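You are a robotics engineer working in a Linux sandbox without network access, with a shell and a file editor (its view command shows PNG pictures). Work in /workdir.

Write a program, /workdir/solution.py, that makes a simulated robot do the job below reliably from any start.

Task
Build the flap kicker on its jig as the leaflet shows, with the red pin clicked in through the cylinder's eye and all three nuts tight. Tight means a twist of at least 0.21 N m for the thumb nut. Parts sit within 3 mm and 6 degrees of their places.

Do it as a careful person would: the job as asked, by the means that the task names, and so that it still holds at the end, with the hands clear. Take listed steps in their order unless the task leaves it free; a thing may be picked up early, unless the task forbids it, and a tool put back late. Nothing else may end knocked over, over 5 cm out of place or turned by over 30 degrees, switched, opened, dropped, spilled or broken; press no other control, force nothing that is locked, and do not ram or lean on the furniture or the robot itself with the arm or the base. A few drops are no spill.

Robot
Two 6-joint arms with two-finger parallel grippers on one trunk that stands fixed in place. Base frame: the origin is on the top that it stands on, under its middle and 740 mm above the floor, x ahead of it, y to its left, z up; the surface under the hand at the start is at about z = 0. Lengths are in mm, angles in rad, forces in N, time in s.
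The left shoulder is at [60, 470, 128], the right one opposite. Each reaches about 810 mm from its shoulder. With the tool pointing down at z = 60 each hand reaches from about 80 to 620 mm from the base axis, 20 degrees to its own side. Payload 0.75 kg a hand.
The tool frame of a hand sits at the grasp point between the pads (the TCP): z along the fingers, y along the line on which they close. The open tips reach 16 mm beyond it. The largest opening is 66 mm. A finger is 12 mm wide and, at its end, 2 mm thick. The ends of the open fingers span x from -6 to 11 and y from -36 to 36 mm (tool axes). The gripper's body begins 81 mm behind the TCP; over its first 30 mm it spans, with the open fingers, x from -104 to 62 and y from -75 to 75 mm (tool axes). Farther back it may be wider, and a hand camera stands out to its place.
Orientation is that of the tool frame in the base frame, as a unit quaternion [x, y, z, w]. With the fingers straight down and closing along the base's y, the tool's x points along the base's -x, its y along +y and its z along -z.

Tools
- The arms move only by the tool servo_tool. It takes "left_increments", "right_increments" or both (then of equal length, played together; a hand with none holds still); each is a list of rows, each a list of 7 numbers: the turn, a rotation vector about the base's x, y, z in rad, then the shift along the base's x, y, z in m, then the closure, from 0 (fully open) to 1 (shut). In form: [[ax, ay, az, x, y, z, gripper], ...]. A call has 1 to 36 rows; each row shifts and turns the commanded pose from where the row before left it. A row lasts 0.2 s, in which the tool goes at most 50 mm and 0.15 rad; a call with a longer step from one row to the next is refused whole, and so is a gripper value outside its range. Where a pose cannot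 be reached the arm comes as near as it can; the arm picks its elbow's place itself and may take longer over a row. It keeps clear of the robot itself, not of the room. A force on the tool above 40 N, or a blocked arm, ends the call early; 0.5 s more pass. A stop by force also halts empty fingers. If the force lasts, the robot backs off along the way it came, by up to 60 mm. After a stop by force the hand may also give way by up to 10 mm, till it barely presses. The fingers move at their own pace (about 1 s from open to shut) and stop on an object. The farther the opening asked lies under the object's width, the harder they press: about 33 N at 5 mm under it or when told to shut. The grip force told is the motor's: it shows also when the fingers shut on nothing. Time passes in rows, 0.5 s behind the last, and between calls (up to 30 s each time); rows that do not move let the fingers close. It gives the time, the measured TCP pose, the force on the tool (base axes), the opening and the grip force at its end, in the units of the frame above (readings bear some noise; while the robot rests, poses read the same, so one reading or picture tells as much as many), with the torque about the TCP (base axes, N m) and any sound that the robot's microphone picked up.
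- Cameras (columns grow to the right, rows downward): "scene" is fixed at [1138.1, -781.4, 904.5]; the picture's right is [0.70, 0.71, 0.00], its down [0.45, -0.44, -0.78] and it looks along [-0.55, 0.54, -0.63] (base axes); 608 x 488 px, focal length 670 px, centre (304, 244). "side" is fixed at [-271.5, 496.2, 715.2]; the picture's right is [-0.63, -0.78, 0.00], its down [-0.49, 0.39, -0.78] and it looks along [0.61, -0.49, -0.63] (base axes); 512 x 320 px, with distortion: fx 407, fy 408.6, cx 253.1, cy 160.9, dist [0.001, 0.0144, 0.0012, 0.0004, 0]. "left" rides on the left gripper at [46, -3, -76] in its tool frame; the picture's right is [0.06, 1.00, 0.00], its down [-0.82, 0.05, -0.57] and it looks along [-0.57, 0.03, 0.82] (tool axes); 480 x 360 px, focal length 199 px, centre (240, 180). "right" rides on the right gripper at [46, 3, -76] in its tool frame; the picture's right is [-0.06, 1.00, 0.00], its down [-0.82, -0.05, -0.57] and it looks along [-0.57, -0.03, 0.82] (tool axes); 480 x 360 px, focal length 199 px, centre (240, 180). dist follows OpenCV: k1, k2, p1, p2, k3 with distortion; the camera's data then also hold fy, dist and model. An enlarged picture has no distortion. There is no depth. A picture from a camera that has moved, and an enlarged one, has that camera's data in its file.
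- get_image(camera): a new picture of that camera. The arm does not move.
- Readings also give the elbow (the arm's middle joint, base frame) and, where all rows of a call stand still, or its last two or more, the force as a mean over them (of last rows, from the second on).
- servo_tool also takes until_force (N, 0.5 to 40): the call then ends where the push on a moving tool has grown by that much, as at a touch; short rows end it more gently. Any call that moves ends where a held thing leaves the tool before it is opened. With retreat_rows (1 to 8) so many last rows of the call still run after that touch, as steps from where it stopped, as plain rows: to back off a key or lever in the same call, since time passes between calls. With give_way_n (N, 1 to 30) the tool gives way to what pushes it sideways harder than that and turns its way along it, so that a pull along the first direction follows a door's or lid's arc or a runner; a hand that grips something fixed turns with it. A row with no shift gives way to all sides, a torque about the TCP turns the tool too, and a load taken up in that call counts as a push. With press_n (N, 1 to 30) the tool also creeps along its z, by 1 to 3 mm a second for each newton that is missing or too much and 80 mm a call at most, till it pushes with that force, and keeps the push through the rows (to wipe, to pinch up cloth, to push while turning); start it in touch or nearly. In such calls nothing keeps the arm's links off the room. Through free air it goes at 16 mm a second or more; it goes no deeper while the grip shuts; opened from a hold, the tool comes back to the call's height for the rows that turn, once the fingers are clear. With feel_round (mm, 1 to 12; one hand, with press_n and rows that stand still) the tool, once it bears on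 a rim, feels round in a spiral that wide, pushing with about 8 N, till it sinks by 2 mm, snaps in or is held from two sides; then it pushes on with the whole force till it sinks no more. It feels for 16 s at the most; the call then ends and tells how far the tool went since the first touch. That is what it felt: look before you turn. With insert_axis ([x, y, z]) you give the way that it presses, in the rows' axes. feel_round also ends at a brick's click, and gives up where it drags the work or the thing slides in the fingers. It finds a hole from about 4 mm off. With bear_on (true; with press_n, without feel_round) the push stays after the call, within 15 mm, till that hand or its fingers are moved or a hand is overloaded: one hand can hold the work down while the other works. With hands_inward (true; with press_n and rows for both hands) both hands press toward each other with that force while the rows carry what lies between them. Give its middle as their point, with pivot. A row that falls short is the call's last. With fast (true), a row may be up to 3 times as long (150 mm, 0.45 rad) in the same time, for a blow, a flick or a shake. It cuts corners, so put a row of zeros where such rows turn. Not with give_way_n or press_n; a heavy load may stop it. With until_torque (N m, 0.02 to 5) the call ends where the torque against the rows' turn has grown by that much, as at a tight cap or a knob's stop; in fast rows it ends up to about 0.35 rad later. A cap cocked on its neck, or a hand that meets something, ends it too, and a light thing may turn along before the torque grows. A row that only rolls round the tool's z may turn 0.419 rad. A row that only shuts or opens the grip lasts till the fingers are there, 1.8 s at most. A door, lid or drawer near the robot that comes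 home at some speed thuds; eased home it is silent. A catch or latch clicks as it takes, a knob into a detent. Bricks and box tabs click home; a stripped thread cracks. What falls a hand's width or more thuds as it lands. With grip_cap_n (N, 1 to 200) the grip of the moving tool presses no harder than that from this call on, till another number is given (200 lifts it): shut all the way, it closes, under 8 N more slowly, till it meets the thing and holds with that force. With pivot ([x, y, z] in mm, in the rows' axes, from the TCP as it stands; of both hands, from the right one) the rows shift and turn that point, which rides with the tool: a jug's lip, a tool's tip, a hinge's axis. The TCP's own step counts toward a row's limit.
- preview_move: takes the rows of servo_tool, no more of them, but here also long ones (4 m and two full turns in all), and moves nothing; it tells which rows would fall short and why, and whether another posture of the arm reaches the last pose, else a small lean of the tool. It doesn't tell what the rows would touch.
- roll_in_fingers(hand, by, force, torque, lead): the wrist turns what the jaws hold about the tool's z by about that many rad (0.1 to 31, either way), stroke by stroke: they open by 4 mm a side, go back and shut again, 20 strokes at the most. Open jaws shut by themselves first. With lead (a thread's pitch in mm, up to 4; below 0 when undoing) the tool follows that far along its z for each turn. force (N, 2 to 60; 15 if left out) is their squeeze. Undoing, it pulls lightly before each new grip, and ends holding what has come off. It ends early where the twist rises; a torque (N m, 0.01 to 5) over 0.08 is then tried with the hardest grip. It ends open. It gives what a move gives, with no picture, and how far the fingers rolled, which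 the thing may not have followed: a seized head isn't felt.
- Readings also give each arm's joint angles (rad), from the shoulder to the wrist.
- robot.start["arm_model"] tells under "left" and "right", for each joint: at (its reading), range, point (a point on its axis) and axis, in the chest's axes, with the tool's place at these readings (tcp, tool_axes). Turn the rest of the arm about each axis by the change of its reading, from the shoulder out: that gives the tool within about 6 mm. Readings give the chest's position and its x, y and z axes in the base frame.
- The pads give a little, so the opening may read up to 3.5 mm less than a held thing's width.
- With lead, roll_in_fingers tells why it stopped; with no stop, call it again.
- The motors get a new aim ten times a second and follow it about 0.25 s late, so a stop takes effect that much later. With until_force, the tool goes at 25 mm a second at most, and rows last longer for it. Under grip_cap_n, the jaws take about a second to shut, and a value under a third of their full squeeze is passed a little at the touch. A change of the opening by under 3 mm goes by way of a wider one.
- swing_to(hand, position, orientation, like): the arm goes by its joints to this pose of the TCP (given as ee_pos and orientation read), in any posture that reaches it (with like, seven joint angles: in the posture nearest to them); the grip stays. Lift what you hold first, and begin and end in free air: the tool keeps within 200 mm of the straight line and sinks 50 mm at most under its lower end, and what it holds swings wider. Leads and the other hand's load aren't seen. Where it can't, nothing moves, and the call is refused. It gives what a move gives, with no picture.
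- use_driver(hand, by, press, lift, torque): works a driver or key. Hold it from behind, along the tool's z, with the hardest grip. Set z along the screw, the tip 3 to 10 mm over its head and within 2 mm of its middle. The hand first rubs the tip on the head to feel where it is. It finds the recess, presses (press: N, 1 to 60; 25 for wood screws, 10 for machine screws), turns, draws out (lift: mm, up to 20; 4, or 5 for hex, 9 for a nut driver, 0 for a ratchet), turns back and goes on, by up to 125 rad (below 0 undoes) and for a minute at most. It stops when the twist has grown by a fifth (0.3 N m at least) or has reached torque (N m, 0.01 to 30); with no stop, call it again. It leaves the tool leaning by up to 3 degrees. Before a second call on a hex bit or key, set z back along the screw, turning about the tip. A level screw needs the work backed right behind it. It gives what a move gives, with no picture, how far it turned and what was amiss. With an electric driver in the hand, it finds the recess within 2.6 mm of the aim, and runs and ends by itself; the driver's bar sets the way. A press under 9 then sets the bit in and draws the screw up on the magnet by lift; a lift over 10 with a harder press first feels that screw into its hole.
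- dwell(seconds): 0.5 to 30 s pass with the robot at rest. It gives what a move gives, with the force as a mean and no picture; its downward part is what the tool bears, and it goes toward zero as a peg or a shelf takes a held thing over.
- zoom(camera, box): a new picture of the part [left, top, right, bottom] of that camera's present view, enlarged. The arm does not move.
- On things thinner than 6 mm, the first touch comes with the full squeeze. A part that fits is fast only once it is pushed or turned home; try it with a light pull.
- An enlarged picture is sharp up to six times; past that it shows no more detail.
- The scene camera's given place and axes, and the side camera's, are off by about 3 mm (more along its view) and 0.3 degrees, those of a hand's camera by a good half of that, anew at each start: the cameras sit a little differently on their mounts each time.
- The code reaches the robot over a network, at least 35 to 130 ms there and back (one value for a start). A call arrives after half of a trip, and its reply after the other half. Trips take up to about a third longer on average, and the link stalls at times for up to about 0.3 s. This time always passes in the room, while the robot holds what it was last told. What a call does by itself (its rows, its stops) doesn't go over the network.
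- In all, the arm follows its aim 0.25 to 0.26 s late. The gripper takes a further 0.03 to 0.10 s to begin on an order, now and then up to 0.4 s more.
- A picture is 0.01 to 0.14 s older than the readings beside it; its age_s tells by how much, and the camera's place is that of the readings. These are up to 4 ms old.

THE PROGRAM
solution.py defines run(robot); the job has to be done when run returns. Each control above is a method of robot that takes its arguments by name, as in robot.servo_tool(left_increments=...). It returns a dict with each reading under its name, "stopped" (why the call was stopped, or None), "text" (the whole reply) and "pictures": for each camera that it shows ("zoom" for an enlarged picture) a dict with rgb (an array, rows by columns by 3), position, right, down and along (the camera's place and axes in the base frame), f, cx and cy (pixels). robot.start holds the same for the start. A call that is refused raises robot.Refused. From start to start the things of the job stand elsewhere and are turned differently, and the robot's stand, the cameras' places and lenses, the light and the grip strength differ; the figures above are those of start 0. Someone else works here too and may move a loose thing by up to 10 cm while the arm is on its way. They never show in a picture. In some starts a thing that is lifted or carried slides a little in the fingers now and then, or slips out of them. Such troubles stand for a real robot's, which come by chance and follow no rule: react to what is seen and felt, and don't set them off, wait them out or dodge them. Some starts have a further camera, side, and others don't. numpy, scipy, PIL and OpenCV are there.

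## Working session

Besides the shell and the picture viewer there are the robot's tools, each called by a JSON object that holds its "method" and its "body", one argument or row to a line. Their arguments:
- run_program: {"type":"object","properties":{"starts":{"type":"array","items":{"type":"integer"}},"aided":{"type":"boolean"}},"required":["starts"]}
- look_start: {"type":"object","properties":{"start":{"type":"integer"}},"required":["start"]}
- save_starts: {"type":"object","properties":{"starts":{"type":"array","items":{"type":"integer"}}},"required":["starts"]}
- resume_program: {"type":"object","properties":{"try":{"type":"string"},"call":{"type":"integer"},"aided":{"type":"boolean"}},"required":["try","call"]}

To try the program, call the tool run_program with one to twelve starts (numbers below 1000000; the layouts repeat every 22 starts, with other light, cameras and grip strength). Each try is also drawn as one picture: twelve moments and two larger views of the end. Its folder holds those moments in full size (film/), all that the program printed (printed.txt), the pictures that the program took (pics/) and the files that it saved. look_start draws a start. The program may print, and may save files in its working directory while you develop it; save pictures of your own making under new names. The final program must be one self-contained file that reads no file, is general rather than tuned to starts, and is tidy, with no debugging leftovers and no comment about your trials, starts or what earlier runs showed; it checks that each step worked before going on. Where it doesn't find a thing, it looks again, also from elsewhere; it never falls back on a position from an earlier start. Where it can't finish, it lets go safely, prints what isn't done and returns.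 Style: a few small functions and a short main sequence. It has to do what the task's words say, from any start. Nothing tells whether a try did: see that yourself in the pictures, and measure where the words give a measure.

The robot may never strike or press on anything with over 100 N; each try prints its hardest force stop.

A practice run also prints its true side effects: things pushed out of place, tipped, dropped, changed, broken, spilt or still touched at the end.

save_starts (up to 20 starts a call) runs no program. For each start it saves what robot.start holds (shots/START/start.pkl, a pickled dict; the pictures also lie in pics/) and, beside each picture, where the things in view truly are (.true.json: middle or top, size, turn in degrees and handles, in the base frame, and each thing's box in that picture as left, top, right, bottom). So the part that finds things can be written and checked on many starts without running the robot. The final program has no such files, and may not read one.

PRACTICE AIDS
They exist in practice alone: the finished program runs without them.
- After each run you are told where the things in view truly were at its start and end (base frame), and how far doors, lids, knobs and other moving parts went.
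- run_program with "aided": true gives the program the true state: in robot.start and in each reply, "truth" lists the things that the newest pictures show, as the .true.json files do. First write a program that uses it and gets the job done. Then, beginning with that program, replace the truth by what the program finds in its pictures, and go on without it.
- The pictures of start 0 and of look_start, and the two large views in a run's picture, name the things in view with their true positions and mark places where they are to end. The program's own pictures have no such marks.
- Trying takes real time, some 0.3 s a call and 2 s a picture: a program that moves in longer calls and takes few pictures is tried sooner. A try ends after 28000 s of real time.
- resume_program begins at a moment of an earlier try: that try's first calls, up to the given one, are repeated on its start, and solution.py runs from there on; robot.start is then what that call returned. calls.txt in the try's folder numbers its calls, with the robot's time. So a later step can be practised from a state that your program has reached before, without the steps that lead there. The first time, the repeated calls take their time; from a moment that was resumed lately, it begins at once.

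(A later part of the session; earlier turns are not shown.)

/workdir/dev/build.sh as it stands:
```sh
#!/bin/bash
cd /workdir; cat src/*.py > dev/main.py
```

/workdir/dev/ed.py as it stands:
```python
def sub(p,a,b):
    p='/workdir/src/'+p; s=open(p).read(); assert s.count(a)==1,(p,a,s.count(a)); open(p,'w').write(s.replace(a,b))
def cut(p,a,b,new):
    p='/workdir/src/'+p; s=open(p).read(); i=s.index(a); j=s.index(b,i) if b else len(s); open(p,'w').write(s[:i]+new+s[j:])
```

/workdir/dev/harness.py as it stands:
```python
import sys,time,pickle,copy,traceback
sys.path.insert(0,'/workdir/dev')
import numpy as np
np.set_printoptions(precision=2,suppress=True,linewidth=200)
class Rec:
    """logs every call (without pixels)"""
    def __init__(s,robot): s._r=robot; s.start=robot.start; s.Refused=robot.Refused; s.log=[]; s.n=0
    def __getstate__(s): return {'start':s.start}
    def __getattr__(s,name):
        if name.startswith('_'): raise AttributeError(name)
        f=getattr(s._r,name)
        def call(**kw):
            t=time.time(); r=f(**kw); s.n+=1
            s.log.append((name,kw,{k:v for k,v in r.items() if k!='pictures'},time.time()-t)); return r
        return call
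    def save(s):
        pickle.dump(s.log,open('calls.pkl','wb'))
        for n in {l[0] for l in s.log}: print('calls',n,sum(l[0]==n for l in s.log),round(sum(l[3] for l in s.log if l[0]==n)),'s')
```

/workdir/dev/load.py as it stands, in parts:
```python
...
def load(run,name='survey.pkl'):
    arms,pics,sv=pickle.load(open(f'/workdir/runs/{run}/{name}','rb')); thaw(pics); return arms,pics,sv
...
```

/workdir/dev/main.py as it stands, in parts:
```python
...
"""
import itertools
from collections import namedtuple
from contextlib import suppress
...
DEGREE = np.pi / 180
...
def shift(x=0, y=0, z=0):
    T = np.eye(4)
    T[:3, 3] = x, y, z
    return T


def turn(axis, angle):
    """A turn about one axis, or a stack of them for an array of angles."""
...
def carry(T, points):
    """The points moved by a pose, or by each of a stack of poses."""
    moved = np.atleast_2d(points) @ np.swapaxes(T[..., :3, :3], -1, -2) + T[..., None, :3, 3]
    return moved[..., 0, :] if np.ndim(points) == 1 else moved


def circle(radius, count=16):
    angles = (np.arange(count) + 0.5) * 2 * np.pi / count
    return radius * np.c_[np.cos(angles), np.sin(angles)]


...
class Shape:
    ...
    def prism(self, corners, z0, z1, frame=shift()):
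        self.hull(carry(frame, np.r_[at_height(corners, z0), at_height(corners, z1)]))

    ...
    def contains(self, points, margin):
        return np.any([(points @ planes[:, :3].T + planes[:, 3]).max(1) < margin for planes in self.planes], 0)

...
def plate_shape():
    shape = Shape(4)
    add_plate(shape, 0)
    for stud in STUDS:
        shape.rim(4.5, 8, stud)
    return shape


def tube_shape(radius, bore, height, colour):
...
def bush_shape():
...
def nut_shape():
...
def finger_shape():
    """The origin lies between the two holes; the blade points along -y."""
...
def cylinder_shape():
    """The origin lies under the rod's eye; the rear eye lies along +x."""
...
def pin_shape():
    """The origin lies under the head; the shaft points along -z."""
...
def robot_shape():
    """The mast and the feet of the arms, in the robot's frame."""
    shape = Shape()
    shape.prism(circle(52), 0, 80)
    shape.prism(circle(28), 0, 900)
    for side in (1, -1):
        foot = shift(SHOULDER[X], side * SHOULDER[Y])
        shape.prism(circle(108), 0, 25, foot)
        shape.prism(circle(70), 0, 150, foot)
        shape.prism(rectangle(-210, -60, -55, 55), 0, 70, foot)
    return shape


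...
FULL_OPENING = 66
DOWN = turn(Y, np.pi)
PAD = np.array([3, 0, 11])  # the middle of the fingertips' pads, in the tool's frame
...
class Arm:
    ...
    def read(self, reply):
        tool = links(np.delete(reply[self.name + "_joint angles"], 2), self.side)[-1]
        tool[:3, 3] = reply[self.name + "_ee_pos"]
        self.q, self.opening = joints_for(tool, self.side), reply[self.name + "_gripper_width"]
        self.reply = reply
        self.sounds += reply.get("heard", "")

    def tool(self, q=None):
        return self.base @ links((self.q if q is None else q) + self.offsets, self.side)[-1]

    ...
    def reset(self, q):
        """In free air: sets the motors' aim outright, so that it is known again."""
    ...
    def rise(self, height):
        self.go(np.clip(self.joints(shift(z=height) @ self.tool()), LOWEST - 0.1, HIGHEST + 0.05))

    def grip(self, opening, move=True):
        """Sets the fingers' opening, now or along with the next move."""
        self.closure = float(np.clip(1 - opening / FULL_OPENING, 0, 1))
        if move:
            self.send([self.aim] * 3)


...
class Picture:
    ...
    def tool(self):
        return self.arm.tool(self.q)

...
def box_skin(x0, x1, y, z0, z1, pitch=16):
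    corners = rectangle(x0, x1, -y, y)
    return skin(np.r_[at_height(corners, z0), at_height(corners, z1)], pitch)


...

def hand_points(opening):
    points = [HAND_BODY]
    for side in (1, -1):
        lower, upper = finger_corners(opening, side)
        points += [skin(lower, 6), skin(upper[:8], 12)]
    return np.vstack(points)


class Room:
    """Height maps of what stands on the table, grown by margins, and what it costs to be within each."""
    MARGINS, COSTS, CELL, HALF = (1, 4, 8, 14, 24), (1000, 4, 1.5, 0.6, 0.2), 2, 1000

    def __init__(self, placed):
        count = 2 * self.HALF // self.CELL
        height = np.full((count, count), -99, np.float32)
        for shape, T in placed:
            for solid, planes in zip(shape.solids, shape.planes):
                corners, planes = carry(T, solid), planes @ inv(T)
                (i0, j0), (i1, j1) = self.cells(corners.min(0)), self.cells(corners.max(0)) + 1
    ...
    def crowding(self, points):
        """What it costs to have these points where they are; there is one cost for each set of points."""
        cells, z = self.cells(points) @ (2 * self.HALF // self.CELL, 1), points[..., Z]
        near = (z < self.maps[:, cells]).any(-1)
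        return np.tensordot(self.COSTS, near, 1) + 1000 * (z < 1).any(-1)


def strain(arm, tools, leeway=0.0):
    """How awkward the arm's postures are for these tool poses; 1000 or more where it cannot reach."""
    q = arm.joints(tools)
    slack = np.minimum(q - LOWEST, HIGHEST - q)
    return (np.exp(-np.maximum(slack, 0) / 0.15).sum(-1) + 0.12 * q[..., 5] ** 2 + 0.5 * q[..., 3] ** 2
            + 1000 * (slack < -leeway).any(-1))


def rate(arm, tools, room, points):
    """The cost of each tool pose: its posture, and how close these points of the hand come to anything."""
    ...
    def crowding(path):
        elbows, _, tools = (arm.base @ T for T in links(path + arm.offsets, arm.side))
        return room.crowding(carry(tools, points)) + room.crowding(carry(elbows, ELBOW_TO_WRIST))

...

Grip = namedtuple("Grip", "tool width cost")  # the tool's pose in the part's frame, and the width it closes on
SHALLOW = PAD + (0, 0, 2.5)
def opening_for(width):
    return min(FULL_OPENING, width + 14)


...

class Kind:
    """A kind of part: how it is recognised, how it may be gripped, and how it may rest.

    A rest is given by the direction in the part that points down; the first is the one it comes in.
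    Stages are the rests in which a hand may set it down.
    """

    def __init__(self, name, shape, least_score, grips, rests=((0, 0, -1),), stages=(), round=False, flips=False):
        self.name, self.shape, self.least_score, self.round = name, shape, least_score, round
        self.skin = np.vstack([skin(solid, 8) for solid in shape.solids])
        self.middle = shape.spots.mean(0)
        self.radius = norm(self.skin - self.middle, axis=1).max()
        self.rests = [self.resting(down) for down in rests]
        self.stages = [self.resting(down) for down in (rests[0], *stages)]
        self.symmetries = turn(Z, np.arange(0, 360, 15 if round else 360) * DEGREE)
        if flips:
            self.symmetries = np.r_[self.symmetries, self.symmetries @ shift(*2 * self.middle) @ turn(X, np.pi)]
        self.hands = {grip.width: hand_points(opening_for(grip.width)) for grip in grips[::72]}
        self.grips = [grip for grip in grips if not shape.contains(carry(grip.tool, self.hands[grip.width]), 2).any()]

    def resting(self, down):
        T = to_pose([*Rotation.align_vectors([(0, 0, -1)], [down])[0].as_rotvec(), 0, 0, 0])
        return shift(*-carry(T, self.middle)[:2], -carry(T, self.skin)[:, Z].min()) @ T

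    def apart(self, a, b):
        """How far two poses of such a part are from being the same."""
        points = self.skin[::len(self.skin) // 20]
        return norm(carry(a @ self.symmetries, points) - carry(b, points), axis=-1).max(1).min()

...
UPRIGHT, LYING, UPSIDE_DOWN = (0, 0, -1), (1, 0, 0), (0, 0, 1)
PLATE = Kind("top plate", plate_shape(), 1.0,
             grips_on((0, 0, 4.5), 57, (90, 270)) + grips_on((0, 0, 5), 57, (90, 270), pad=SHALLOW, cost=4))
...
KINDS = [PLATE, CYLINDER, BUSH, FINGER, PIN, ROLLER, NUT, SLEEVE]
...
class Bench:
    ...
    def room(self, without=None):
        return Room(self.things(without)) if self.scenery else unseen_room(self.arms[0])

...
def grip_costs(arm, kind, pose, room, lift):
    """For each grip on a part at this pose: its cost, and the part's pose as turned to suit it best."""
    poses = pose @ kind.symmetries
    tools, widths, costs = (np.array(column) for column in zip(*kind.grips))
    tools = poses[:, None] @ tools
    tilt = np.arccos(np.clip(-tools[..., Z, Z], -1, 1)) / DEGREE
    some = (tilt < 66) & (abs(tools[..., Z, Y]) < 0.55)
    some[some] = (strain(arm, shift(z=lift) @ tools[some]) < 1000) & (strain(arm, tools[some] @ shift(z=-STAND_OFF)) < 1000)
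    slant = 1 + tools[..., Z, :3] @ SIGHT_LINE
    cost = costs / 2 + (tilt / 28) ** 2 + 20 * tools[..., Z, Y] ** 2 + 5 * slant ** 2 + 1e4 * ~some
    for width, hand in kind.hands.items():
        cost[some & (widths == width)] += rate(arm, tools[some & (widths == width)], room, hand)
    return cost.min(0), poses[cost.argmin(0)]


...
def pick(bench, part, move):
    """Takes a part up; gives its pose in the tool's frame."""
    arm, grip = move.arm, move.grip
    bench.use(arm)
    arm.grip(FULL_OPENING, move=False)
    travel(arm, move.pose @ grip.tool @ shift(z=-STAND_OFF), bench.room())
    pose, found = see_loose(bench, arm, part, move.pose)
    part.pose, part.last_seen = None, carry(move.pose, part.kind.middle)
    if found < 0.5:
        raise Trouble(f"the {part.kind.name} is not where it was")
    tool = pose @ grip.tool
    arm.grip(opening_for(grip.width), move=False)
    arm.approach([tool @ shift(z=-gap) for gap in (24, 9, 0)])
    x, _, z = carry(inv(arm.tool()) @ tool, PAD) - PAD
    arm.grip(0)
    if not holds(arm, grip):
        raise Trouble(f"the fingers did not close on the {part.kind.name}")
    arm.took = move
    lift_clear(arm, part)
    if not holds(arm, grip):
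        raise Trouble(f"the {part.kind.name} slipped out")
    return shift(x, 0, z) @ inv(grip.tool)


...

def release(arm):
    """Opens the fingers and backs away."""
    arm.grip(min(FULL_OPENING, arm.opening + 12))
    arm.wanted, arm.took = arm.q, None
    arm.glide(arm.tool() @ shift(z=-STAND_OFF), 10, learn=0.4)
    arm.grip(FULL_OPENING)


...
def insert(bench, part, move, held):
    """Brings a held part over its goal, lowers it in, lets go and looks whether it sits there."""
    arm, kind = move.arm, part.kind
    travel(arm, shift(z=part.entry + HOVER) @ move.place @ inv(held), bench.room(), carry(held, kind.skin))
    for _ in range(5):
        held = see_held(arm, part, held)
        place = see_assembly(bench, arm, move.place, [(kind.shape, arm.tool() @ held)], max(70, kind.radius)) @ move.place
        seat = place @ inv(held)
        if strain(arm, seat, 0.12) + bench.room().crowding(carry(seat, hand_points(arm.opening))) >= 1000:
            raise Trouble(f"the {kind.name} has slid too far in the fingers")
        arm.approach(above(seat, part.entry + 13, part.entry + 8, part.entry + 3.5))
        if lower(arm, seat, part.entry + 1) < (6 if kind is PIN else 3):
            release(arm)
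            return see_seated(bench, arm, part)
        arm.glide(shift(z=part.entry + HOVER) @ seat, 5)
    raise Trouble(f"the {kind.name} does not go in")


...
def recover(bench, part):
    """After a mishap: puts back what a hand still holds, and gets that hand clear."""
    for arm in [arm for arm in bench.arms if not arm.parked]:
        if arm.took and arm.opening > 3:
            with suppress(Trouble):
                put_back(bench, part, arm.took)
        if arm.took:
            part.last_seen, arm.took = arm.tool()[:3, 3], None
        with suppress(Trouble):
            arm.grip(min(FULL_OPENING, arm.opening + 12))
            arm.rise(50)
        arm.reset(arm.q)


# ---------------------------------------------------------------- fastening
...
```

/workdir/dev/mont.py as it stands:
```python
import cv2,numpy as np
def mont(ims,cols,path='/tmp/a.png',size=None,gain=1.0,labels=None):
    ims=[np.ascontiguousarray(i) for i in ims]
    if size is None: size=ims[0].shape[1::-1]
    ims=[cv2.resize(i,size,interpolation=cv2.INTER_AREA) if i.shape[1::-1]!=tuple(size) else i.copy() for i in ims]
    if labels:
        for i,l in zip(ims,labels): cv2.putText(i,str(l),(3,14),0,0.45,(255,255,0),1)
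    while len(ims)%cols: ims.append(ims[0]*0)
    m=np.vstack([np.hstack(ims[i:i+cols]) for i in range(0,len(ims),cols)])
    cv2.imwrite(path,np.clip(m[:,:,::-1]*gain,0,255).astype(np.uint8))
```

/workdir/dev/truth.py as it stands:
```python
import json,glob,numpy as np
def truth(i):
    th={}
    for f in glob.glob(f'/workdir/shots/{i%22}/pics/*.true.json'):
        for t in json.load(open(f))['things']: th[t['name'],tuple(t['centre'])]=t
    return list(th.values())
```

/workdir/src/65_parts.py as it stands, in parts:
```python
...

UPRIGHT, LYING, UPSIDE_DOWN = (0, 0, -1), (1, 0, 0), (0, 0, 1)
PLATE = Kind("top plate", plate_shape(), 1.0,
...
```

View /tmp/a.png

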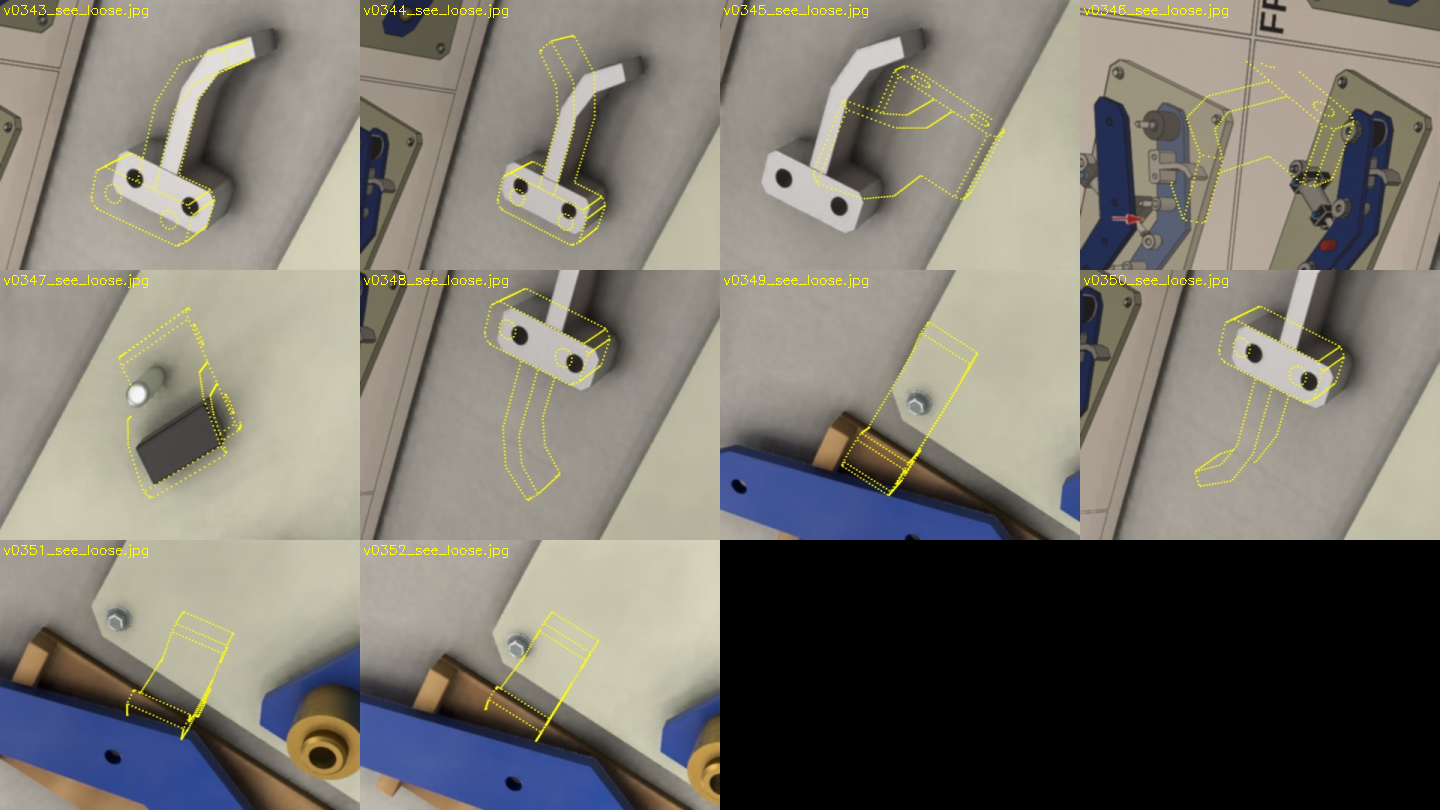

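```bash
cd /workdir; cat dev/t_plan.py; cat dev/ed.py; cp -r src /tmp/src_024; mkdir -p dev/old; cp dev/main.py dev/old/main_024.py; export OMP_NUM_THREADS=1; (time python3 dev/t_plan.py 0 1 2 3 4 5 6 7 8 9 > /tmp/plan_a0.txt) 2>&1 | grep real & (python3 dev/t_plan.py 10 11 12 13 14 15 16 17 18 19 > /tmp/plan_a1.txt); wait; head -20 /tmp/plan_a0.txt
```

```text
exec(open('/workdir/dev/load.py').read())
def tilt(T): return np.arccos(np.clip(-T[2,2],-1,1))*57.3
for i in map(int,sys.argv[1:]):
    b=fake_bench(i); s=f'{i}: '; t0=time.time()
    for p in b.parts:
        s+=p.kind.name.split()[-1][:3]+' '
        for k in range(4):
            try: arm,grip,pose,place,final=choose_move(b,p)
            except Trouble as e: s+='FAIL '; p.pose=p.goal; break
            room=b.room(p); H=p.kind.hands[grip.width]; w=grip.width; grip=grip.tool; c=rate(arm,np.array([pose@grip,place@grip]),room,H); s+=f"w{w:.0f}" if p.kind is FINGER else ""
            s+=f'{arm.name[0].upper()}{tilt(pose@grip):.0f}'+(f'>{tilt(place@grip):.0f}' if abs(tilt(place@grip)-tilt(pose@grip))>1 else '')+f'({c[0]:.0f},{c[1]:.0f})'
            for a in b.arms: a.parked=a is not arm
            p.pose=place
            if final: break
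        s+=' '
    print(s,round(time.time()-t0),'s',flush=True)
def sub(p,a,b):
    p='/workdir/src/'+p; s=open(p).read(); assert s.count(a)==1,(p,a,s.count(a)); open(p,'w').write(s.replace(a,b))
def cut(p,a,b,new):
    p='/workdir/src/'+p; s=open(p).read(); i=s.index(a); j=s.index(b,i) if b else len(s); open(p,'w').write(s[:i]+new+s[j:])
real	1m0.582s
0: bus R10(0,1) sle R5(1,1) sle R0(0,1) rol R0(0,2) fin w8R0(0,2) cyl R0(0,1) pla L5(2,1) pin L28>55(0,1) nut L20(0,1) nut L10(0,1) nut L35(0,3)  5 s
1: bus R0(0,1) sle R5(0,1) sle R5(0,1) rol R5(1,2) fin w8R0(0,2) cyl R0(0,0) pla L10(2,1) pin L43>40(0,1) nut L25(1,1) nut R0(1,1) nut L5(0,0)R0(0,1)  7 s
2: bus R10(1,1) sle R0(0,1) sle R5(2,1) rol R5(1,2) fin w8R5(0,2) cyl R0(0,1) pla L5(2,1) pin L28>55(2,1) nut L10(0,1) nut L10(0,1) nut L35(0,3)  4 s
3: bus L5(0,1) sle L0(0,1) sle R0(0,1) rol R5(0,2) fin w18R10(0,1) cyl R13(0,1) pla L0(2,1) pin L43>40(0,1) nut L0(0,1) nut L5(1,1) nut L15(0,1)  5 s
4: bus L5(0,1) sle R5(0,1) sle R0(1,1) rol R0(0,2) fin w8R5(0,2) cyl R0(1,1) pla L5(2,1) pin L3(0,1)L43>40(1,1) nut L0(0,1) nut L15(3,1) nut R30(1,1)  8 s
5: bus R0(0,1) sle R5(1,1) sle R5(0,1) rol R0(0,2) fin w18R0(0,1) cyl R0(0,0) pla L10(3,1) pin L33>50(1,1) nut L0(0,1) nut R5(0,1) nut L10(1,0)R0(0,1)  7 s
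6: bus L0(1,1) sle L0(0,1) sle R0(0,1) rol R5(0,2) fin w8R0(1,2) cyl R13(0,1) pla L0(7,1) pin L43>40(0,1) nut L0(0,1) nut L10(0,1) nut L15(0,1)  5 s
7: bus R10(1,1) sle R5(0,1) sle R0(0,1) rol R0(1,2) fin w8R0(0,2) cyl R0(0,0) pla L5(2,1) pin L33>50(1,1) nut L0(1,1) nut L10(1,1) nut L35(0,3)  5 s
8: bus R10(1,1) sle R5(1,1) sle R0(0,1) rol R10(0,2) fin w8R0(0,2) cyl R0(0,0) pla L5(3,1) pin L33>50(1,1) nut L0(0,1) nut L15(0,2) nut L35(1,3)  5 s
9: bus L5(0,1) sle R15(0,2) sle R0(0,1) rol R5(0,2) fin w8R0(0,2) cyl R0(0,0) pla L5(2,1) pin L33>50(0,1) nut L0(0,1) nut L10(0,1) nut R30(2,1)  6 s
```

```bash
cd /workdir; cat > /tmp/e1.py <<'EOF'
exec(open('/workdir/dev/ed.py').read())
sub('10_geometry.py','import itertools\n','import functools\nimport itertools\n')
# robot feet
sub('20_shapes.py','''        shape.prism(circle(108), 0, 25, foot)
        shape.prism(circle(70), 0, 150, foot)
''','''        shape.prism(circle(112), 0, 150, foot)
''')
# margins
sub('50_plan.py','(1, 4, 8, 14, 24), (1000, 4, 1.5, 0.6, 0.2)','(2, 4, 8, 14, 24), (1000, 4, 1.5, 0.6, 0.2)')
sub('50_plan.py','def hand_points(opening):','@functools.lru_cache\ndef hand_points(opening):')
# grips
cut('65_parts.py','Grip = namedtuple','class Kind:','''Grip = namedtuple("Grip", "tool width opening cost")  # tool is the hand's pose in the part's frame
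STYLES = [(PAD, 14, 0), (PAD + (0, 0, 2.5), 8, 6)]  # pad, spare opening and cost: deep and wide, or shallow and narrow


def grips_on(middle, width, across=(0,), rolls=(0,), cost=0.0):
    """The fingers close on the point middle, along the part's y axis once that is turned by across and rolled."""
    return [Grip(shift(*middle) @ turn(Z, heading * DEGREE) @ turn(X, roll * DEGREE) @ turn(Y, pitch * DEGREE)
                 @ DOWN @ shift(*-pad), width, min(FULL_OPENING, width + spare), cost + extra)
            for pad, spare, extra in STYLES for heading in across for roll in rolls for pitch in range(-180, 180, 5)]


def round_grips(diameter, height, length):
    """Grips on a round part: across it at this height, or from end to end."""
    return grips_on((0, 0, height), diameter) + grips_on((0, 0, length / 2), length, rolls=(90,), cost=4)[::6]


''')
sub('65_parts.py','''    Stages are the rests in which a hand may set it down.
    """

    def __init__(self, name, shape, least_score, grips, rests=((0, 0, -1),), stages=(), round=False, flips=False):
        self.name, self.shape, self.least_score, self.round = name, shape, least_score, round
''','''    Stages are the further rests in which a hand may set it down.
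    Turned over about the axis twin it looks much the same; if it flips, it is the same.
    """

    def __init__(self, name, shape, least_score, grips, rests, stages=(), twin=X, round=False, flips=False):
        self.name, self.shape, self.least_score, self.round = name, shape, least_score, round
''')
cut('65_parts.py','        self.symmetries = turn(Z','    def resting','''        self.twin = shift(z=shape.solids[0][:, Z].mean()) @ turn(twin, np.pi) @ shift(z=-shape.solids[0][:, Z].mean())
        self.symmetries = turn(Z, np.arange(0, 360, 15 if round else 360) * DEGREE)
        if flips:
            self.symmetries = np.r_[self.symmetries, self.symmetries @ self.twin]
        self.grips = [grip for grip in grips if not shape.contains(carry(grip.tool, hand_points(grip.opening)), 2).any()]

''')
cut('65_parts.py','PLATE = Kind','KINDS =','''PLATE = Kind("top plate", plate_shape(), 1.0, grips_on((0, 0, 4.5), 57, (90, 270)), [UPRIGHT])
CYLINDER = Kind("cylinder", cylinder_shape(), 0.92,
                grips_on((96, 0, 14), 26, (0, 180), (-70, -15, -8, 0, 8, 15, 70)),
                [UPRIGHT, (0, 1, 0), (0, -1, 0)], [(0, 0.5, -0.87), (0, -0.5, -0.87)])
BUSH = Kind("bush", bush_shape(), 0.95, round_grips(34, 22, 40), [UPRIGHT, LYING], [LYING], round=True, flips=True)
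FINGER = Kind("flap finger", finger_shape(), 1.05,
              grips_on((0, -24, 13), 7.7, (90, 270)) + grips_on((0, 0, 15), 43.4, (90, 270), cost=1)
              + grips_on((14.5, 0, 15), 17.5, (0, 180), cost=2) + grips_on((-14.5, 0, 15), 17.5, (0, 180), cost=2),
              [UPRIGHT, (0, 1, 0), (0.9, -0.43, 0), (-1, -0.04, 0), UPSIDE_DOWN], [(0, 1, 0)], twin=Y)
PIN = Kind("pin", pin_shape(), 0.75, grips_on((0, 0, 10), 18) + grips_on((0, 0, -20), 8, cost=4),
           [(1, 0, -0.13)], round=True)
ROLLER = Kind("roller", tube_shape(18, 6.5, 25, "dark"), 1.0, round_grips(36, 13, 25),
              [UPRIGHT, LYING], [LYING], round=True, flips=True)
NUT = Kind("nut", nut_shape(), 1.15, round_grips(29.4, 10.5, 17), [UPRIGHT, LYING, UPSIDE_DOWN], [LYING], round=True)
SLEEVE = Kind("sleeve", tube_shape(9.5, 4.5, 26, "grey"), 1.05, round_grips(19, 14, 26),
              [UPRIGHT, LYING], [LYING], round=True, flips=True)
''')
sub('75_grips.py','tools, widths, costs = (np.array','tools, _, openings, costs = (np.array')
sub('75_grips.py','abs(tools[..., Z, Y]) < 0.55','abs(tools[..., Z, Y]) < 0.67')
sub('75_grips.py','''    for width, hand in kind.hands.items():
        cost[some & (widths == width)] += rate(arm, tools[some & (widths == width)], room, hand)
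''','''    for opening in set(openings):
        these = some & (openings == opening)
        cost[these] += rate(arm, tools[these], room, hand_points(opening))
''')
sub('80_handling.py','arm.grip(opening_for(grip.width), move=False)','arm.grip(grip.opening, move=False)')
sub('80_handling.py','''    arm.grip(min(FULL_OPENING, arm.opening + 12))
    arm.wanted, arm.took''','''    let_go(arm)
    arm.wanted, arm.took''')
sub('80_handling.py','''def release(arm):''','''def let_go(arm):
    """Opens the fingers as far as there is room for."""
    arm.grip(arm.took.grip.opening - 1 if arm.took else arm.opening + 12)


def release(arm):''')
sub('80_handling.py','''        if strain(arm, seat, 0.12) + bench.room().crowding(carry(seat, hand_points(arm.opening))) >= 1000:
''','''        blocked = strain(arm, seat, 0.12) + bench.room().crowding(carry(seat, hand_points(move.grip.width))) >= 1000
        if blocked and kind.apart(held, inv(move.grip.tool)) > 5:
''')
sub('80_handling.py','''        if arm.took:
            part.last_seen, arm.took = arm.tool()[:3, 3], None
        with suppress(Trouble):
            arm.grip(min(FULL_OPENING, arm.opening + 12))
            arm.rise(50)
        arm.reset(arm.q)
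''','''        if arm.took:
            part.last_seen = arm.tool()[:3, 3]
        with suppress(Trouble):
            let_go(arm)
            arm.rise(50)
        arm.took = None
        arm.reset(arm.q)
''')
EOF
python3 /tmp/e1.py; dev/build.sh; sed -i 's/H=p.kind.hands\[grip.width\]; w=grip.width;/H=hand_points(grip.opening); w=grip.width; s+="*"*(grip.cost>=4);/' dev/t_plan.py
export OMP_NUM_THREADS=1; (time python3 dev/t_plan.py 0 1 2 3 4 5 6 7 8 9 > /tmp/plan_b0.txt) 2>&1 | grep real & (python3 dev/t_plan.py 10 11 12 13 14 15 16 17 18 19 > /tmp/plan_b1.txt); wait; cat /tmp/plan_b0.txt /tmp/plan_b1.txt; python3 - <<'EOF'
import sys,time; sys.path.insert(0,'/workdir/dev'); t=time.time()
from main import *
print(time.time()-t,[(k.name,len(k.grips),k.twin[2,3].round(1)) for k in KINDS])
EOF
```

```text
real	1m25.252s
0: bus R10(0,1) sle R5(1,1) sle R0(0,1) rol R0(0,2) fin w8R0(0,2) cyl R0(0,1) pla L5(2,1) pin L28>55(0,1) nut L20(0,1) nut L10(0,1) nut L35(0,3)  8 s
1: bus R0(0,1) sle R5(1,1) sle R5(0,1) rol R5(1,2) fin w8R0(0,2) cyl R0(0,0) pla L10(2,1) pin L43>40(0,1) nut L25(1,1) nut R0(1,1) nut L5(1,0)R0(0,1)  9 s
2: bus R10(1,1) sle R0(0,1) sle R30(2,3) rol R5(1,2) fin w8R5(0,2) cyl R0(0,1) pla L5(2,1) pin L28>55(2,1) nut L10(0,1) nut L10(0,1) nut L35(0,3)  7 s
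3: bus L5(0,1) sle L0(0,1) sle R5(0,1) rol R5(0,2) fin w18R10(0,1) cyl R13(0,1) pla L0(2,1) pin L43>40(0,1) nut L0(0,1) nut L5(1,1) nut L15(0,1)  7 s
4: bus L5(0,1) sle R5(0,1) sle R0(1,1) rol R0(0,2) fin w8R5(0,2) cyl R0(1,1) pla L5(2,1) pin L3(0,1)L43>40(1,1) nut L0(0,1) nut L15(3,1) nut R30(1,1)  13 s
5: bus R0(0,1) sle R5(1,1) sle R20(0,2) rol R0(0,2) fin w18R0(0,1) cyl R0(0,0) pla L10(3,1) pin L33>50(1,1) nut L0(0,1) nut R5(0,1) nut L35(0,1)R5(1,1)  10 s
6: bus L0(1,1) sle L0(0,1) sle R0(0,1) rol R5(0,2) fin w8R0(1,2) cyl R13(0,1) pla L5(7,1) pin L43>40(0,1) nut L0(0,1) nut L10(0,1) nut L15(0,1)  7 s
7: bus R10(1,1) sle R5(0,1) sle R0(0,1) rol R0(1,2) fin w8R0(0,2) cyl R0(0,0) pla L5(2,1) pin L33>50(1,1) nut L0(1,1) nut L10(1,1) nut L35(0,3)  7 s
8: bus R10(1,1) sle R5(1,1) sle R0(0,1) rol R25(1,2) fin w8R0(0,2) cyl R0(0,0) pla L5(3,1) pin L33>50(1,1) nut L0(0,1) nut L20(1,2) nut L35(1,3)  5 s
9: bus L5(0,1) sle R15(0,2) sle R0(0,1) rol R5(1,2) fin w8R0(0,2) cyl R0(0,0) pla L5(2,1) pin L33>50(0,1) nut L0(0,1) nut L10(0,1) nut R30(2,1)  7 s
10: bus R35(0,4) sle L5(1,1) sle R0(0,1) rol R10(1,2) fin w8R0(0,2) cyl R8(0,1) pla L20(6,1) pin L43>40(0,1) nut L5(0,1) nut L25(0,1) nut L15(0,1)  6 s
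11: bus R35(0,4) sle R25(0,3) sle R0(0,1) rol R0(0,2) fin w8R15(3,2) cyl L0(3,1) pla L0(1,1) pin R28>55(1,1) nut L15(3,1) nut L0(0,1) nut L15(0,1)  6 s
12: bus R35(0,4) sle R25(0,3) sle R0(0,1) rol R0(0,2) fin w8L0(0,3) cyl R8(0,1) pla L0(1,1) pin L43>40(1,1) nut L5(0,1) nut L0(0,1) nut L15(0,1)  7 s
13: bus R10(0,1) sle R5(0,1) sle R0(2,1) rol R5(0,2) fin w43L20(3,0)w8R0(0,2) cyl R8(1,0) pla L5(2,1) pin R23>60(1,1) nut L20(1,1) nut L10(0,1) nut R30(3,1)  9 s
14: bus R10(0,1) sle R0(0,1) sle R0(0,1) rol R0(0,2) fin w8R20(1,3) cyl R31(1,1) pla L5(2,1) pin *L17>7(1,0)L28>55(1,1) nut L0(0,1) nut L10(0,1) nut L35(0,3)  13 s
15: bus R10(0,1) sle R0(1,1) sle R25(1,2) rol R0(0,2) fin w8R0(1,2) cyl R0(0,1) pla L5(2,1) pin L43>40(1,1) nut L0(0,1) nut L10(0,1) nut R5(0,1)  7 s
16: bus R0(0,1) sle R0(1,1) sle R0(0,1) rol R5(0,2) fin w8R0(0,2) cyl R0(0,1) pla L10(2,1) pin L43>40(1,1) nut L15(1,1) nut L20(0,1) nut L5(0,0)R0(0,1)  9 s
17: bus R10(0,1) sle R5(1,1) sle R5(0,1) rol R0(0,2) fin w8R5(0,2) cyl R0(0,1) pla L5(2,1) pin L43>40(1,1) nut L20(1,1) nut R0(0,1) nut L35(0,3)  7 s
18: bus R0(0,1) sle R0(0,1) sle R0(0,1) rol R0(0,2) fin w8R5(1,2) cyl R5(0,0) pla R20(3,2) pin L43>40(2,0) nut L10(0,1) nut L35(0,2) nut L0(0,0)R0(0,1)  8 s
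19: bus R35(0,4) sle R25(0,3) sle R0(0,1) rol R0(0,2) fin w8R0(1,2) cyl R8(0,1) pla L0(1,1) pin L23>60(1,1) nut L0(0,1) nut L10(0,1) nut L15(1,1)  5 s
4.200874328613281 [('top plate', 74, np.float64(8.0)), ('cylinder', 1696, np.float64(28.0)), ('bush', 168, np.float64(40.0)), ('flap finger', 643, np.float64(25.0)), ('pin', 270, np.float64(15.5)), ('roller', 168, np.float64(25.0)), ('nut', 168, np.float64(5.5)), ('sleeve', 168, np.float64(26.0))]
```

```bash
cd /workdir; cat > /tmp/e2.py <<'EOF'
exec(open('/workdir/dev/ed.py').read())
sub('20_shapes.py','circle(112), 0, 150','circle(108), 0, 150')
sub('65_parts.py','rolls=(90,), cost=4)[::6]','rolls=(90,), cost=12)[::6]')
sub('65_parts.py','''    Turned over about the axis twin it looks much the same; if it flips, it is the same.
''','''    Its twin is the pose, turned over, in which it looks much the same; if it flips, it is the same.
''')
sub('65_parts.py','stages=(), twin=X, round','stages=(), twin=shift(), round')
sub('65_parts.py','''        self.name, self.shape, self.least_score, self.round = name, shape, least_score, round
''','''        self.name, self.shape, self.least_score, self.twin, self.round = name, shape, least_score, twin, round
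''')
cut('65_parts.py','        self.twin = shift','        self.symmetries = turn','')
cut('65_parts.py','UPRIGHT, LYING, UPSIDE_DOWN =','KINDS =','''def turned_over(axis, height):
    return shift(z=height) @ turn(axis, np.pi)


UPRIGHT, LYING, UPSIDE_DOWN = (0, 0, -1), (1, 0, 0), (0, 0, 1)
PLATE = Kind("top plate", plate_shape(), 1.0, grips_on((0, 0, 4.5), 57, (90, 270)), [UPRIGHT])
CYLINDER = Kind("cylinder", cylinder_shape(), 0.92, grips_on((96, 0, 14), 26, (0, 180), (-70, -15, -8, 0, 8, 15, 70)),
                [UPRIGHT, (0, 1, 0), (0, -1, 0)], [(0, 0.5, -0.87), (0, -0.5, -0.87)], turned_over(X, 28))
BUSH = Kind("bush", bush_shape(), 0.95, round_grips(34, 22, 40),
            [UPRIGHT, LYING], [LYING], turned_over(X, 40), round=True, flips=True)
FINGER = Kind("flap finger", finger_shape(), 1.05,
              grips_on((0, -24, 13), 7.7, (90, 270)) + grips_on((0, 0, 15), 43.4, (90, 270), cost=1)
              + grips_on((14.5, 0, 15), 17.5, (0, 180), cost=2) + grips_on((-14.5, 0, 15), 17.5, (0, 180), cost=2),
              [UPRIGHT, (0, 1, 0), (0.9, -0.43, 0), (-1, -0.04, 0), UPSIDE_DOWN], [(0, 1, 0)], turned_over(Y, 25))
PIN = Kind("pin", pin_shape(), 0.75, grips_on((0, 0, 10), 18) + grips_on((0, 0, -20), 8, cost=12),
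           [(1, 0, -0.13)], round=True)
ROLLER = Kind("roller", tube_shape(18, 6.5, 25, "dark"), 1.0, round_grips(36, 13, 25),
              [UPRIGHT, LYING], [LYING], turned_over(X, 25), round=True, flips=True)
NUT = Kind("nut", nut_shape(), 1.15, round_grips(29.4, 10.5, 17),
           [UPRIGHT, LYING, UPSIDE_DOWN], [LYING], turned_over(X, 22), round=True)
SLEEVE = Kind("sleeve", tube_shape(9.5, 4.5, 26, "grey"), 1.05, round_grips(19, 14, 26),
              [UPRIGHT, LYING], [LYING], turned_over(X, 26), round=True, flips=True)
''')
EOF
python3 /tmp/e2.py; dev/build.sh; export OMP_NUM_THREADS=1; python3 dev/t_plan.py 2 5 8 15 > /tmp/plan_b0.txt & python3 dev/t_plan.py 10 13 14 16 18 > /tmp/plan_b1.txt; wait; cat /tmp/plan_b0.txt /tmp/plan_b1.txt; echo; cat /tmp/plan_a1.txt
```

```text
2: bus R10(1,1) sle R0(0,1) sle R35(1,3) rol R5(1,2) fin w8R5(0,2) cyl R0(0,1) pla L5(2,1) pin L28>55(2,1) nut L10(0,1) nut L10(0,1) nut L35(0,3)  7 s
5: bus R0(0,1) sle R5(1,1) sle R15(0,2) rol R0(0,2) fin w18R0(0,1) cyl R0(0,0) pla L10(3,1) pin L33>50(1,1) nut L0(0,1) nut R5(0,1) nut L30(1,1)R5(1,1)  9 s
8: bus R10(1,1) sle R5(1,1) sle R0(0,1) rol R25(0,2) fin w8R0(0,2) cyl R0(0,0) pla L5(3,1) pin L33>50(1,1) nut L0(0,1) nut L20(1,2) nut L35(1,3)  6 s
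15: bus R10(0,1) sle R0(1,1) sle R25(0,2) rol R0(0,2) fin w8R0(1,2) cyl R0(0,1) pla L5(2,1) pin L43>40(1,1) nut L0(0,1) nut L10(0,1) nut R5(0,1)  7 s
10: bus R35(0,4) sle L5(1,1) sle R0(0,1) rol R10(1,2) fin w8R0(0,2) cyl R8(0,1) pla L20(6,1) pin L43>40(0,1) nut L5(0,1) nut L25(0,1) nut L15(0,1)  6 s
13: bus R10(0,1) sle R5(0,1) sle R0(2,1) rol R5(0,2) fin w43L20(3,0)w8R0(0,2) cyl R8(1,0) pla L5(2,1) pin R23>60(1,1) nut L20(1,1) nut L10(0,1) nut R30(3,1)  8 s
14: bus R10(0,1) sle R0(0,1) sle R0(0,1) rol R0(0,2) fin w8R20(1,3) cyl R21(1,1) pla L5(2,1) pin L27(3,2)R23>60(1,1) nut L0(0,1) nut L10(0,1) nut L35(0,3)  11 s
16: bus R0(0,1) sle R0(1,1) sle R0(0,1) rol R5(0,2) fin w8R0(0,2) cyl R0(0,1) pla L10(2,1) pin L43>40(1,1) nut L15(0,1) nut L20(0,1) nut L5(0,0)R0(0,1)  10 s
18: bus R0(0,1) sle R0(0,1) sle R0(0,1) rol R0(0,2) fin w8R5(1,2) cyl R5(0,0) pla R20(3,2) pin L43>40(2,0) nut L10(0,1) nut L35(0,2) nut L0(0,0)R0(0,1)  10 s

10: bus R35(0,4) sle L5(1,1) sle R0(0,1) rol R10(1,2) fin w8R0(0,2) cyl R8(0,1) pla L0(6,1) pin L43>40(0,1) nut L5(0,1) nut L25(0,1) nut L15(0,1)  5 s
11: bus R35(0,4) sle R25(0,3) sle R0(0,1) rol R0(0,2) fin w8R15(3,2) cyl L0(3,1) pla L0(1,1) pin R28>55(1,1) nut L15(3,1) nut L0(0,1) nut L15(0,1)  5 s
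12: bus R35(0,4) sle R25(0,3) sle R0(0,1) rol R0(0,2) fin w8L0(0,3) cyl R8(0,1) pla L0(1,1) pin L43>40(1,1) nut L5(0,1) nut L0(0,1) nut L15(0,1)  5 s
13: bus R10(0,1) sle R5(0,1) sle R0(2,1) rol R5(0,2) fin w18R10(7,2) cyl R8(1,0) pla L5(2,1) pin R23>60(1,1) nut L20(1,1) nut L10(0,1) nut R30(3,1)  5 s
14: bus R10(0,1) sle R0(0,1) sle R0(0,1) rol R0(0,2) fin w8R20(1,3) cyl R0(1,1) pla L5(2,1) pin L43>40(1,1) nut L0(0,1) nut L10(0,1) nut L35(0,3)  5 s
15: bus R10(0,1) sle R0(1,1) sle R5(1,1) rol R0(0,2) fin w8R0(1,2) cyl R0(0,1) pla L5(2,1) pin L43>40(1,1) nut L0(0,1) nut L10(0,1) nut R5(0,1)  5 s
16: bus R0(0,1) sle R0(1,1) sle R0(0,1) rol R5(0,2) fin w8R0(0,2) cyl R0(0,1) pla L10(2,1) pin L43>40(1,1) nut L0(1,1) nut L20(0,1) nut L5(0,0)R0(0,1)  8 s
17: bus R10(0,1) sle R5(1,1) sle R5(0,1) rol R0(0,2) fin w8R5(0,2) cyl R0(0,1) pla L5(2,1) pin L43>40(1,1) nut L20(1,1) nut R0(0,1) nut L35(0,3)  5 s
18: bus R0(0,1) sle R0(0,1) sle R0(0,1) rol R0(0,2) fin w8R5(0,2) cyl R5(0,0) pla R20(3,2) pin L43>40(2,0) nut L10(0,1) nut L35(0,2) nut L0(0,0)R0(0,1)  9 s
19: bus R35(0,4) sle R25(0,3) sle R0(0,1) rol R0(0,2) fin w8R0(1,2) cyl R8(0,1) pla L0(1,1) pin L23>60(1,1) nut L0(0,1) nut L10(0,1) nut L15(1,1)  6 s
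```

```bash
cd /workdir; cat > dev/t_foot.py <<'EOF'
exec(open('/workdir/dev/load.py').read())
import glob
rows=[]
for f in sorted(glob.glob('/workdir/runs/02[0-4]_*/calls.pkl')):
    L=pickle.load(open(f,'rb'))
    for hand,side in(('left',1),('right',-1)):
        best=(1e9,)
        for k,(n,kw,r,t) in enumerate(L):
            if isinstance(r,dict) and hand+'_ee_pos' in r and n=='servo_tool' and hand+'_increments' in kw:
                T=shift(*r[hand+'_ee_pos']); T[:3,:3]=Rotation.from_quat(r[hand+'_orientation']).as_matrix()
                P=carry(T,hand_points(round(r[hand+'_gripper_width']))); d=norm(P[:,:2]-(60,470*side),axis=1); m=P[:,2]<150
                if m.any():
                    j=np.where(m,d,1e9).argmin(); best=min(best,(d[j].round(),P[j,2].round(),k,tuple(hand_points(round(r[hand+'_gripper_width']))[j].round())))
        if best[0]<140: print(f.split('/')[-2],hand,*[float(x) for x in best[:3]],np.array(best[3]))
EOF
python3 dev/t_foot.py; grep -h -i "refus\|robot's body" runs/02*/log.txt runs/02*/printed.txt runs/02*/calls.txt | cut -c1-250 | head
```

```text
020_start1 right 122.0 127.0 75.0 [ 68.   0. -66.]
020_start2 right 86.0 98.0 102.0 [ 68.  14. -66.]
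023_start5 left 92.0 135.0 390.0 [ 68. -14. -66.]
023_start5 right 105.0 133.0 73.0 [ 68.  14. -66.]
023_start7 right 117.0 143.0 51.0 [  68.   28. -100.]
023_start8 left 103.0 92.0 464.0 [ 28. -82. -68.]
023_start8 right 92.0 135.0 125.0 [ 68. -14. -66.]
023_start9 right 125.0 129.0 125.0 [ 68.  28. -66.]
024_start13 right 132.0 149.0 49.0 [ 68.  28. -77.]
024_start14 right 95.0 126.0 396.0 [-14. -82. -68.]
024_start15 right 91.0 132.0 252.0 [ 68.   0. -66.]
[276 t548] reply {'right hand out of reach, approached as far as the arm can': "row 2 (row 2: the arm would meet the robot's body; short by 11.0 mm and 0.017 rad)"}
[313 t602] reply {'right hand out of reach, approached as far as the arm can': "row 1 (row 1: the arm would meet the robot's body; short by 6.0 mm and 0.017 rad)"}
[328 t625] reply {'right hand out of reach, approached as far as the arm can': "row 2 (row 2: the arm would meet the robot's body; short by 11.0 mm and 0.017 rad)"}
[359 t665] reply {'right hand out of reach, approached as far as the arm can': "row 1 (row 1: the arm would meet the robot's body; short by 4.0 mm and 0.017 rad)"}
[378 t689] reply {'right hand out of reach, approached as far as the arm can': "row 1 (row 1: the arm would meet the robot's body; short by 3.0 mm and 0.017 rad)"}
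```

```bash
cd /workdir; grep -l "robot's body" runs/02*/log.txt; cat > /tmp/t.py <<'EOF'
exec(open('/workdir/dev/load.py').read())
import glob
for f in sorted(glob.glob('/workdir/runs/02[0-4]_*/calls.pkl')):
    L=pickle.load(open(f,'rb'))
    for k,(n,kw,r,t) in enumerate(L):
        if isinstance(r,dict) and any("robot's body" in str(v) for v in r.values()):
            hand='right'; side=-1
            T=shift(*r[hand+'_ee_pos']); T[:3,:3]=Rotation.from_quat(r[hand+'_orientation']).as_matrix(); H=hand_points(round(r[hand+'_gripper_width']))
            P=carry(T,H); d=norm(P[:,:2]-(60,470*side),axis=1); j=np.argsort(np.where(P[:,2]<200,d,1e9))[:3]
            print(f.split('/')[-2],k,T[:3,3].round(),T[:3,2].round(2),np.round(r['right_joint angles'],2),[(d[i].round(),P[i,2].round(),H[i].round()) for i in j[:1]], 'axis in tool',carry(inv(T),np.array([60,-470,110.])).round())
EOF
python3 /tmp/t.py | sed 's/np.float64//g; s/array//g'
```

```text
runs/024_start15/log.txt
024_start15 275 [ 188. -369.   49.] [ 0.33 -0.72 -0.62] [ 1.32  0.09  0.    2.47 -0.52  1.4   2.87] [((109.0), (107.0), ([-28., -82., -68.]))] axis in tool [ -86. -151.   -7.]
024_start15 312 [ 191. -371.   58.] [ 0.29 -0.66 -0.69] [ 1.27 -0.02  0.    2.49 -0.51  1.37  2.79] [((104.0), (120.0), ([-28., -82., -68.]))] axis in tool [ -77. -153.  -10.]
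024_start15 327 [ 188. -369.   52.] [ 0.32 -0.71 -0.63] [ 1.31  0.06  0.    2.47 -0.52  1.4   2.86] [((108.0), (111.0), ([-28., -82., -68.]))] axis in tool [ -84. -151.   -6.]
024_start15 358 [ 188. -369.   52.] [ 0.31 -0.7  -0.64] [ 1.31  0.06  0.    2.47 -0.52  1.4   2.85] [((109.0), (111.0), ([-28., -82., -68.]))] axis in tool [ -84. -151.   -6.]
024_start15 377 [ 187. -369.   51.] [ 0.31 -0.71 -0.63] [ 1.31  0.07  0.    2.47 -0.51  1.4   2.85] [((109.0), (111.0), ([-28., -82., -68.]))] axis in tool [ -85. -150.   -5.]
```

```bash
cd /workdir; cat > /tmp/t.py <<'EOF'
exec(open('/workdir/dev/load.py').read())
import glob
C=box_skin(-104,62,75,-111,-81,15)
for f in sorted(glob.glob('/workdir/runs/02[0-4]_*/calls.pkl')):
    L=pickle.load(open(f,'rb'))
    for hand,side in(('left',1),('right',-1)):
        best=[]
        for k,(n,kw,r,t) in enumerate(L):
            if isinstance(r,dict) and hand+'_ee_pos' in r and n=='servo_tool' and hand+'_increments' in kw:
                T=shift(*r[hand+'_ee_pos']); T[:3,:3]=Rotation.from_quat(r[hand+'_orientation']).as_matrix()
                P=carry(T,C); d=norm(np.c_[P[:,:2]-(60,470*side),np.maximum(P[:,2]-128,0)],axis=1); j=d.argmin()
                best.append((round(d[j]),round(P[j,2]),k,C[j].round().tolist(),any("robot's body" in str(v) for v in r.values())))
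        best.sort()
        if best and best[0][0]<125: print(f.split('/')[-2],hand,*best[:1],*[b for b in best[1:] if b[-1]])
EOF
python3 /tmp/t.py
```

```text
020_start2 right (95, 111, 103, [62.0, 20.0, -81.0], False)
023_start5 left (103, 113, 388, [62.0, -7.0, -81.0], False)
023_start5 right (114, 112, 71, [62.0, 20.0, -81.0], False)
023_start7 right (104, 139, 52, [62.0, 75.0, -111.0], False)
023_start8 left (93, 122, 464, [62.0, -75.0, -81.0], False)
023_start8 right (103, 114, 124, [62.0, -7.0, -81.0], False)
024_start14 right (103, 139, 396, [-21.0, -75.0, -81.0], False)
024_start15 right (96, 173, 313, [-90.0, -75.0, -81.0], False) (97, 174, 312, [-90.0, -75.0, -81.0], True) (97, 175, 275, [-104.0, -75.0, -81.0], True) (98, 178, 327, [-104.0, -75.0, -81.0], True) (99, 178, 358, [-104.0, -75.0, -81.0], True) (99, 178, 377, [-104.0, -75.0, -81.0], True)
```

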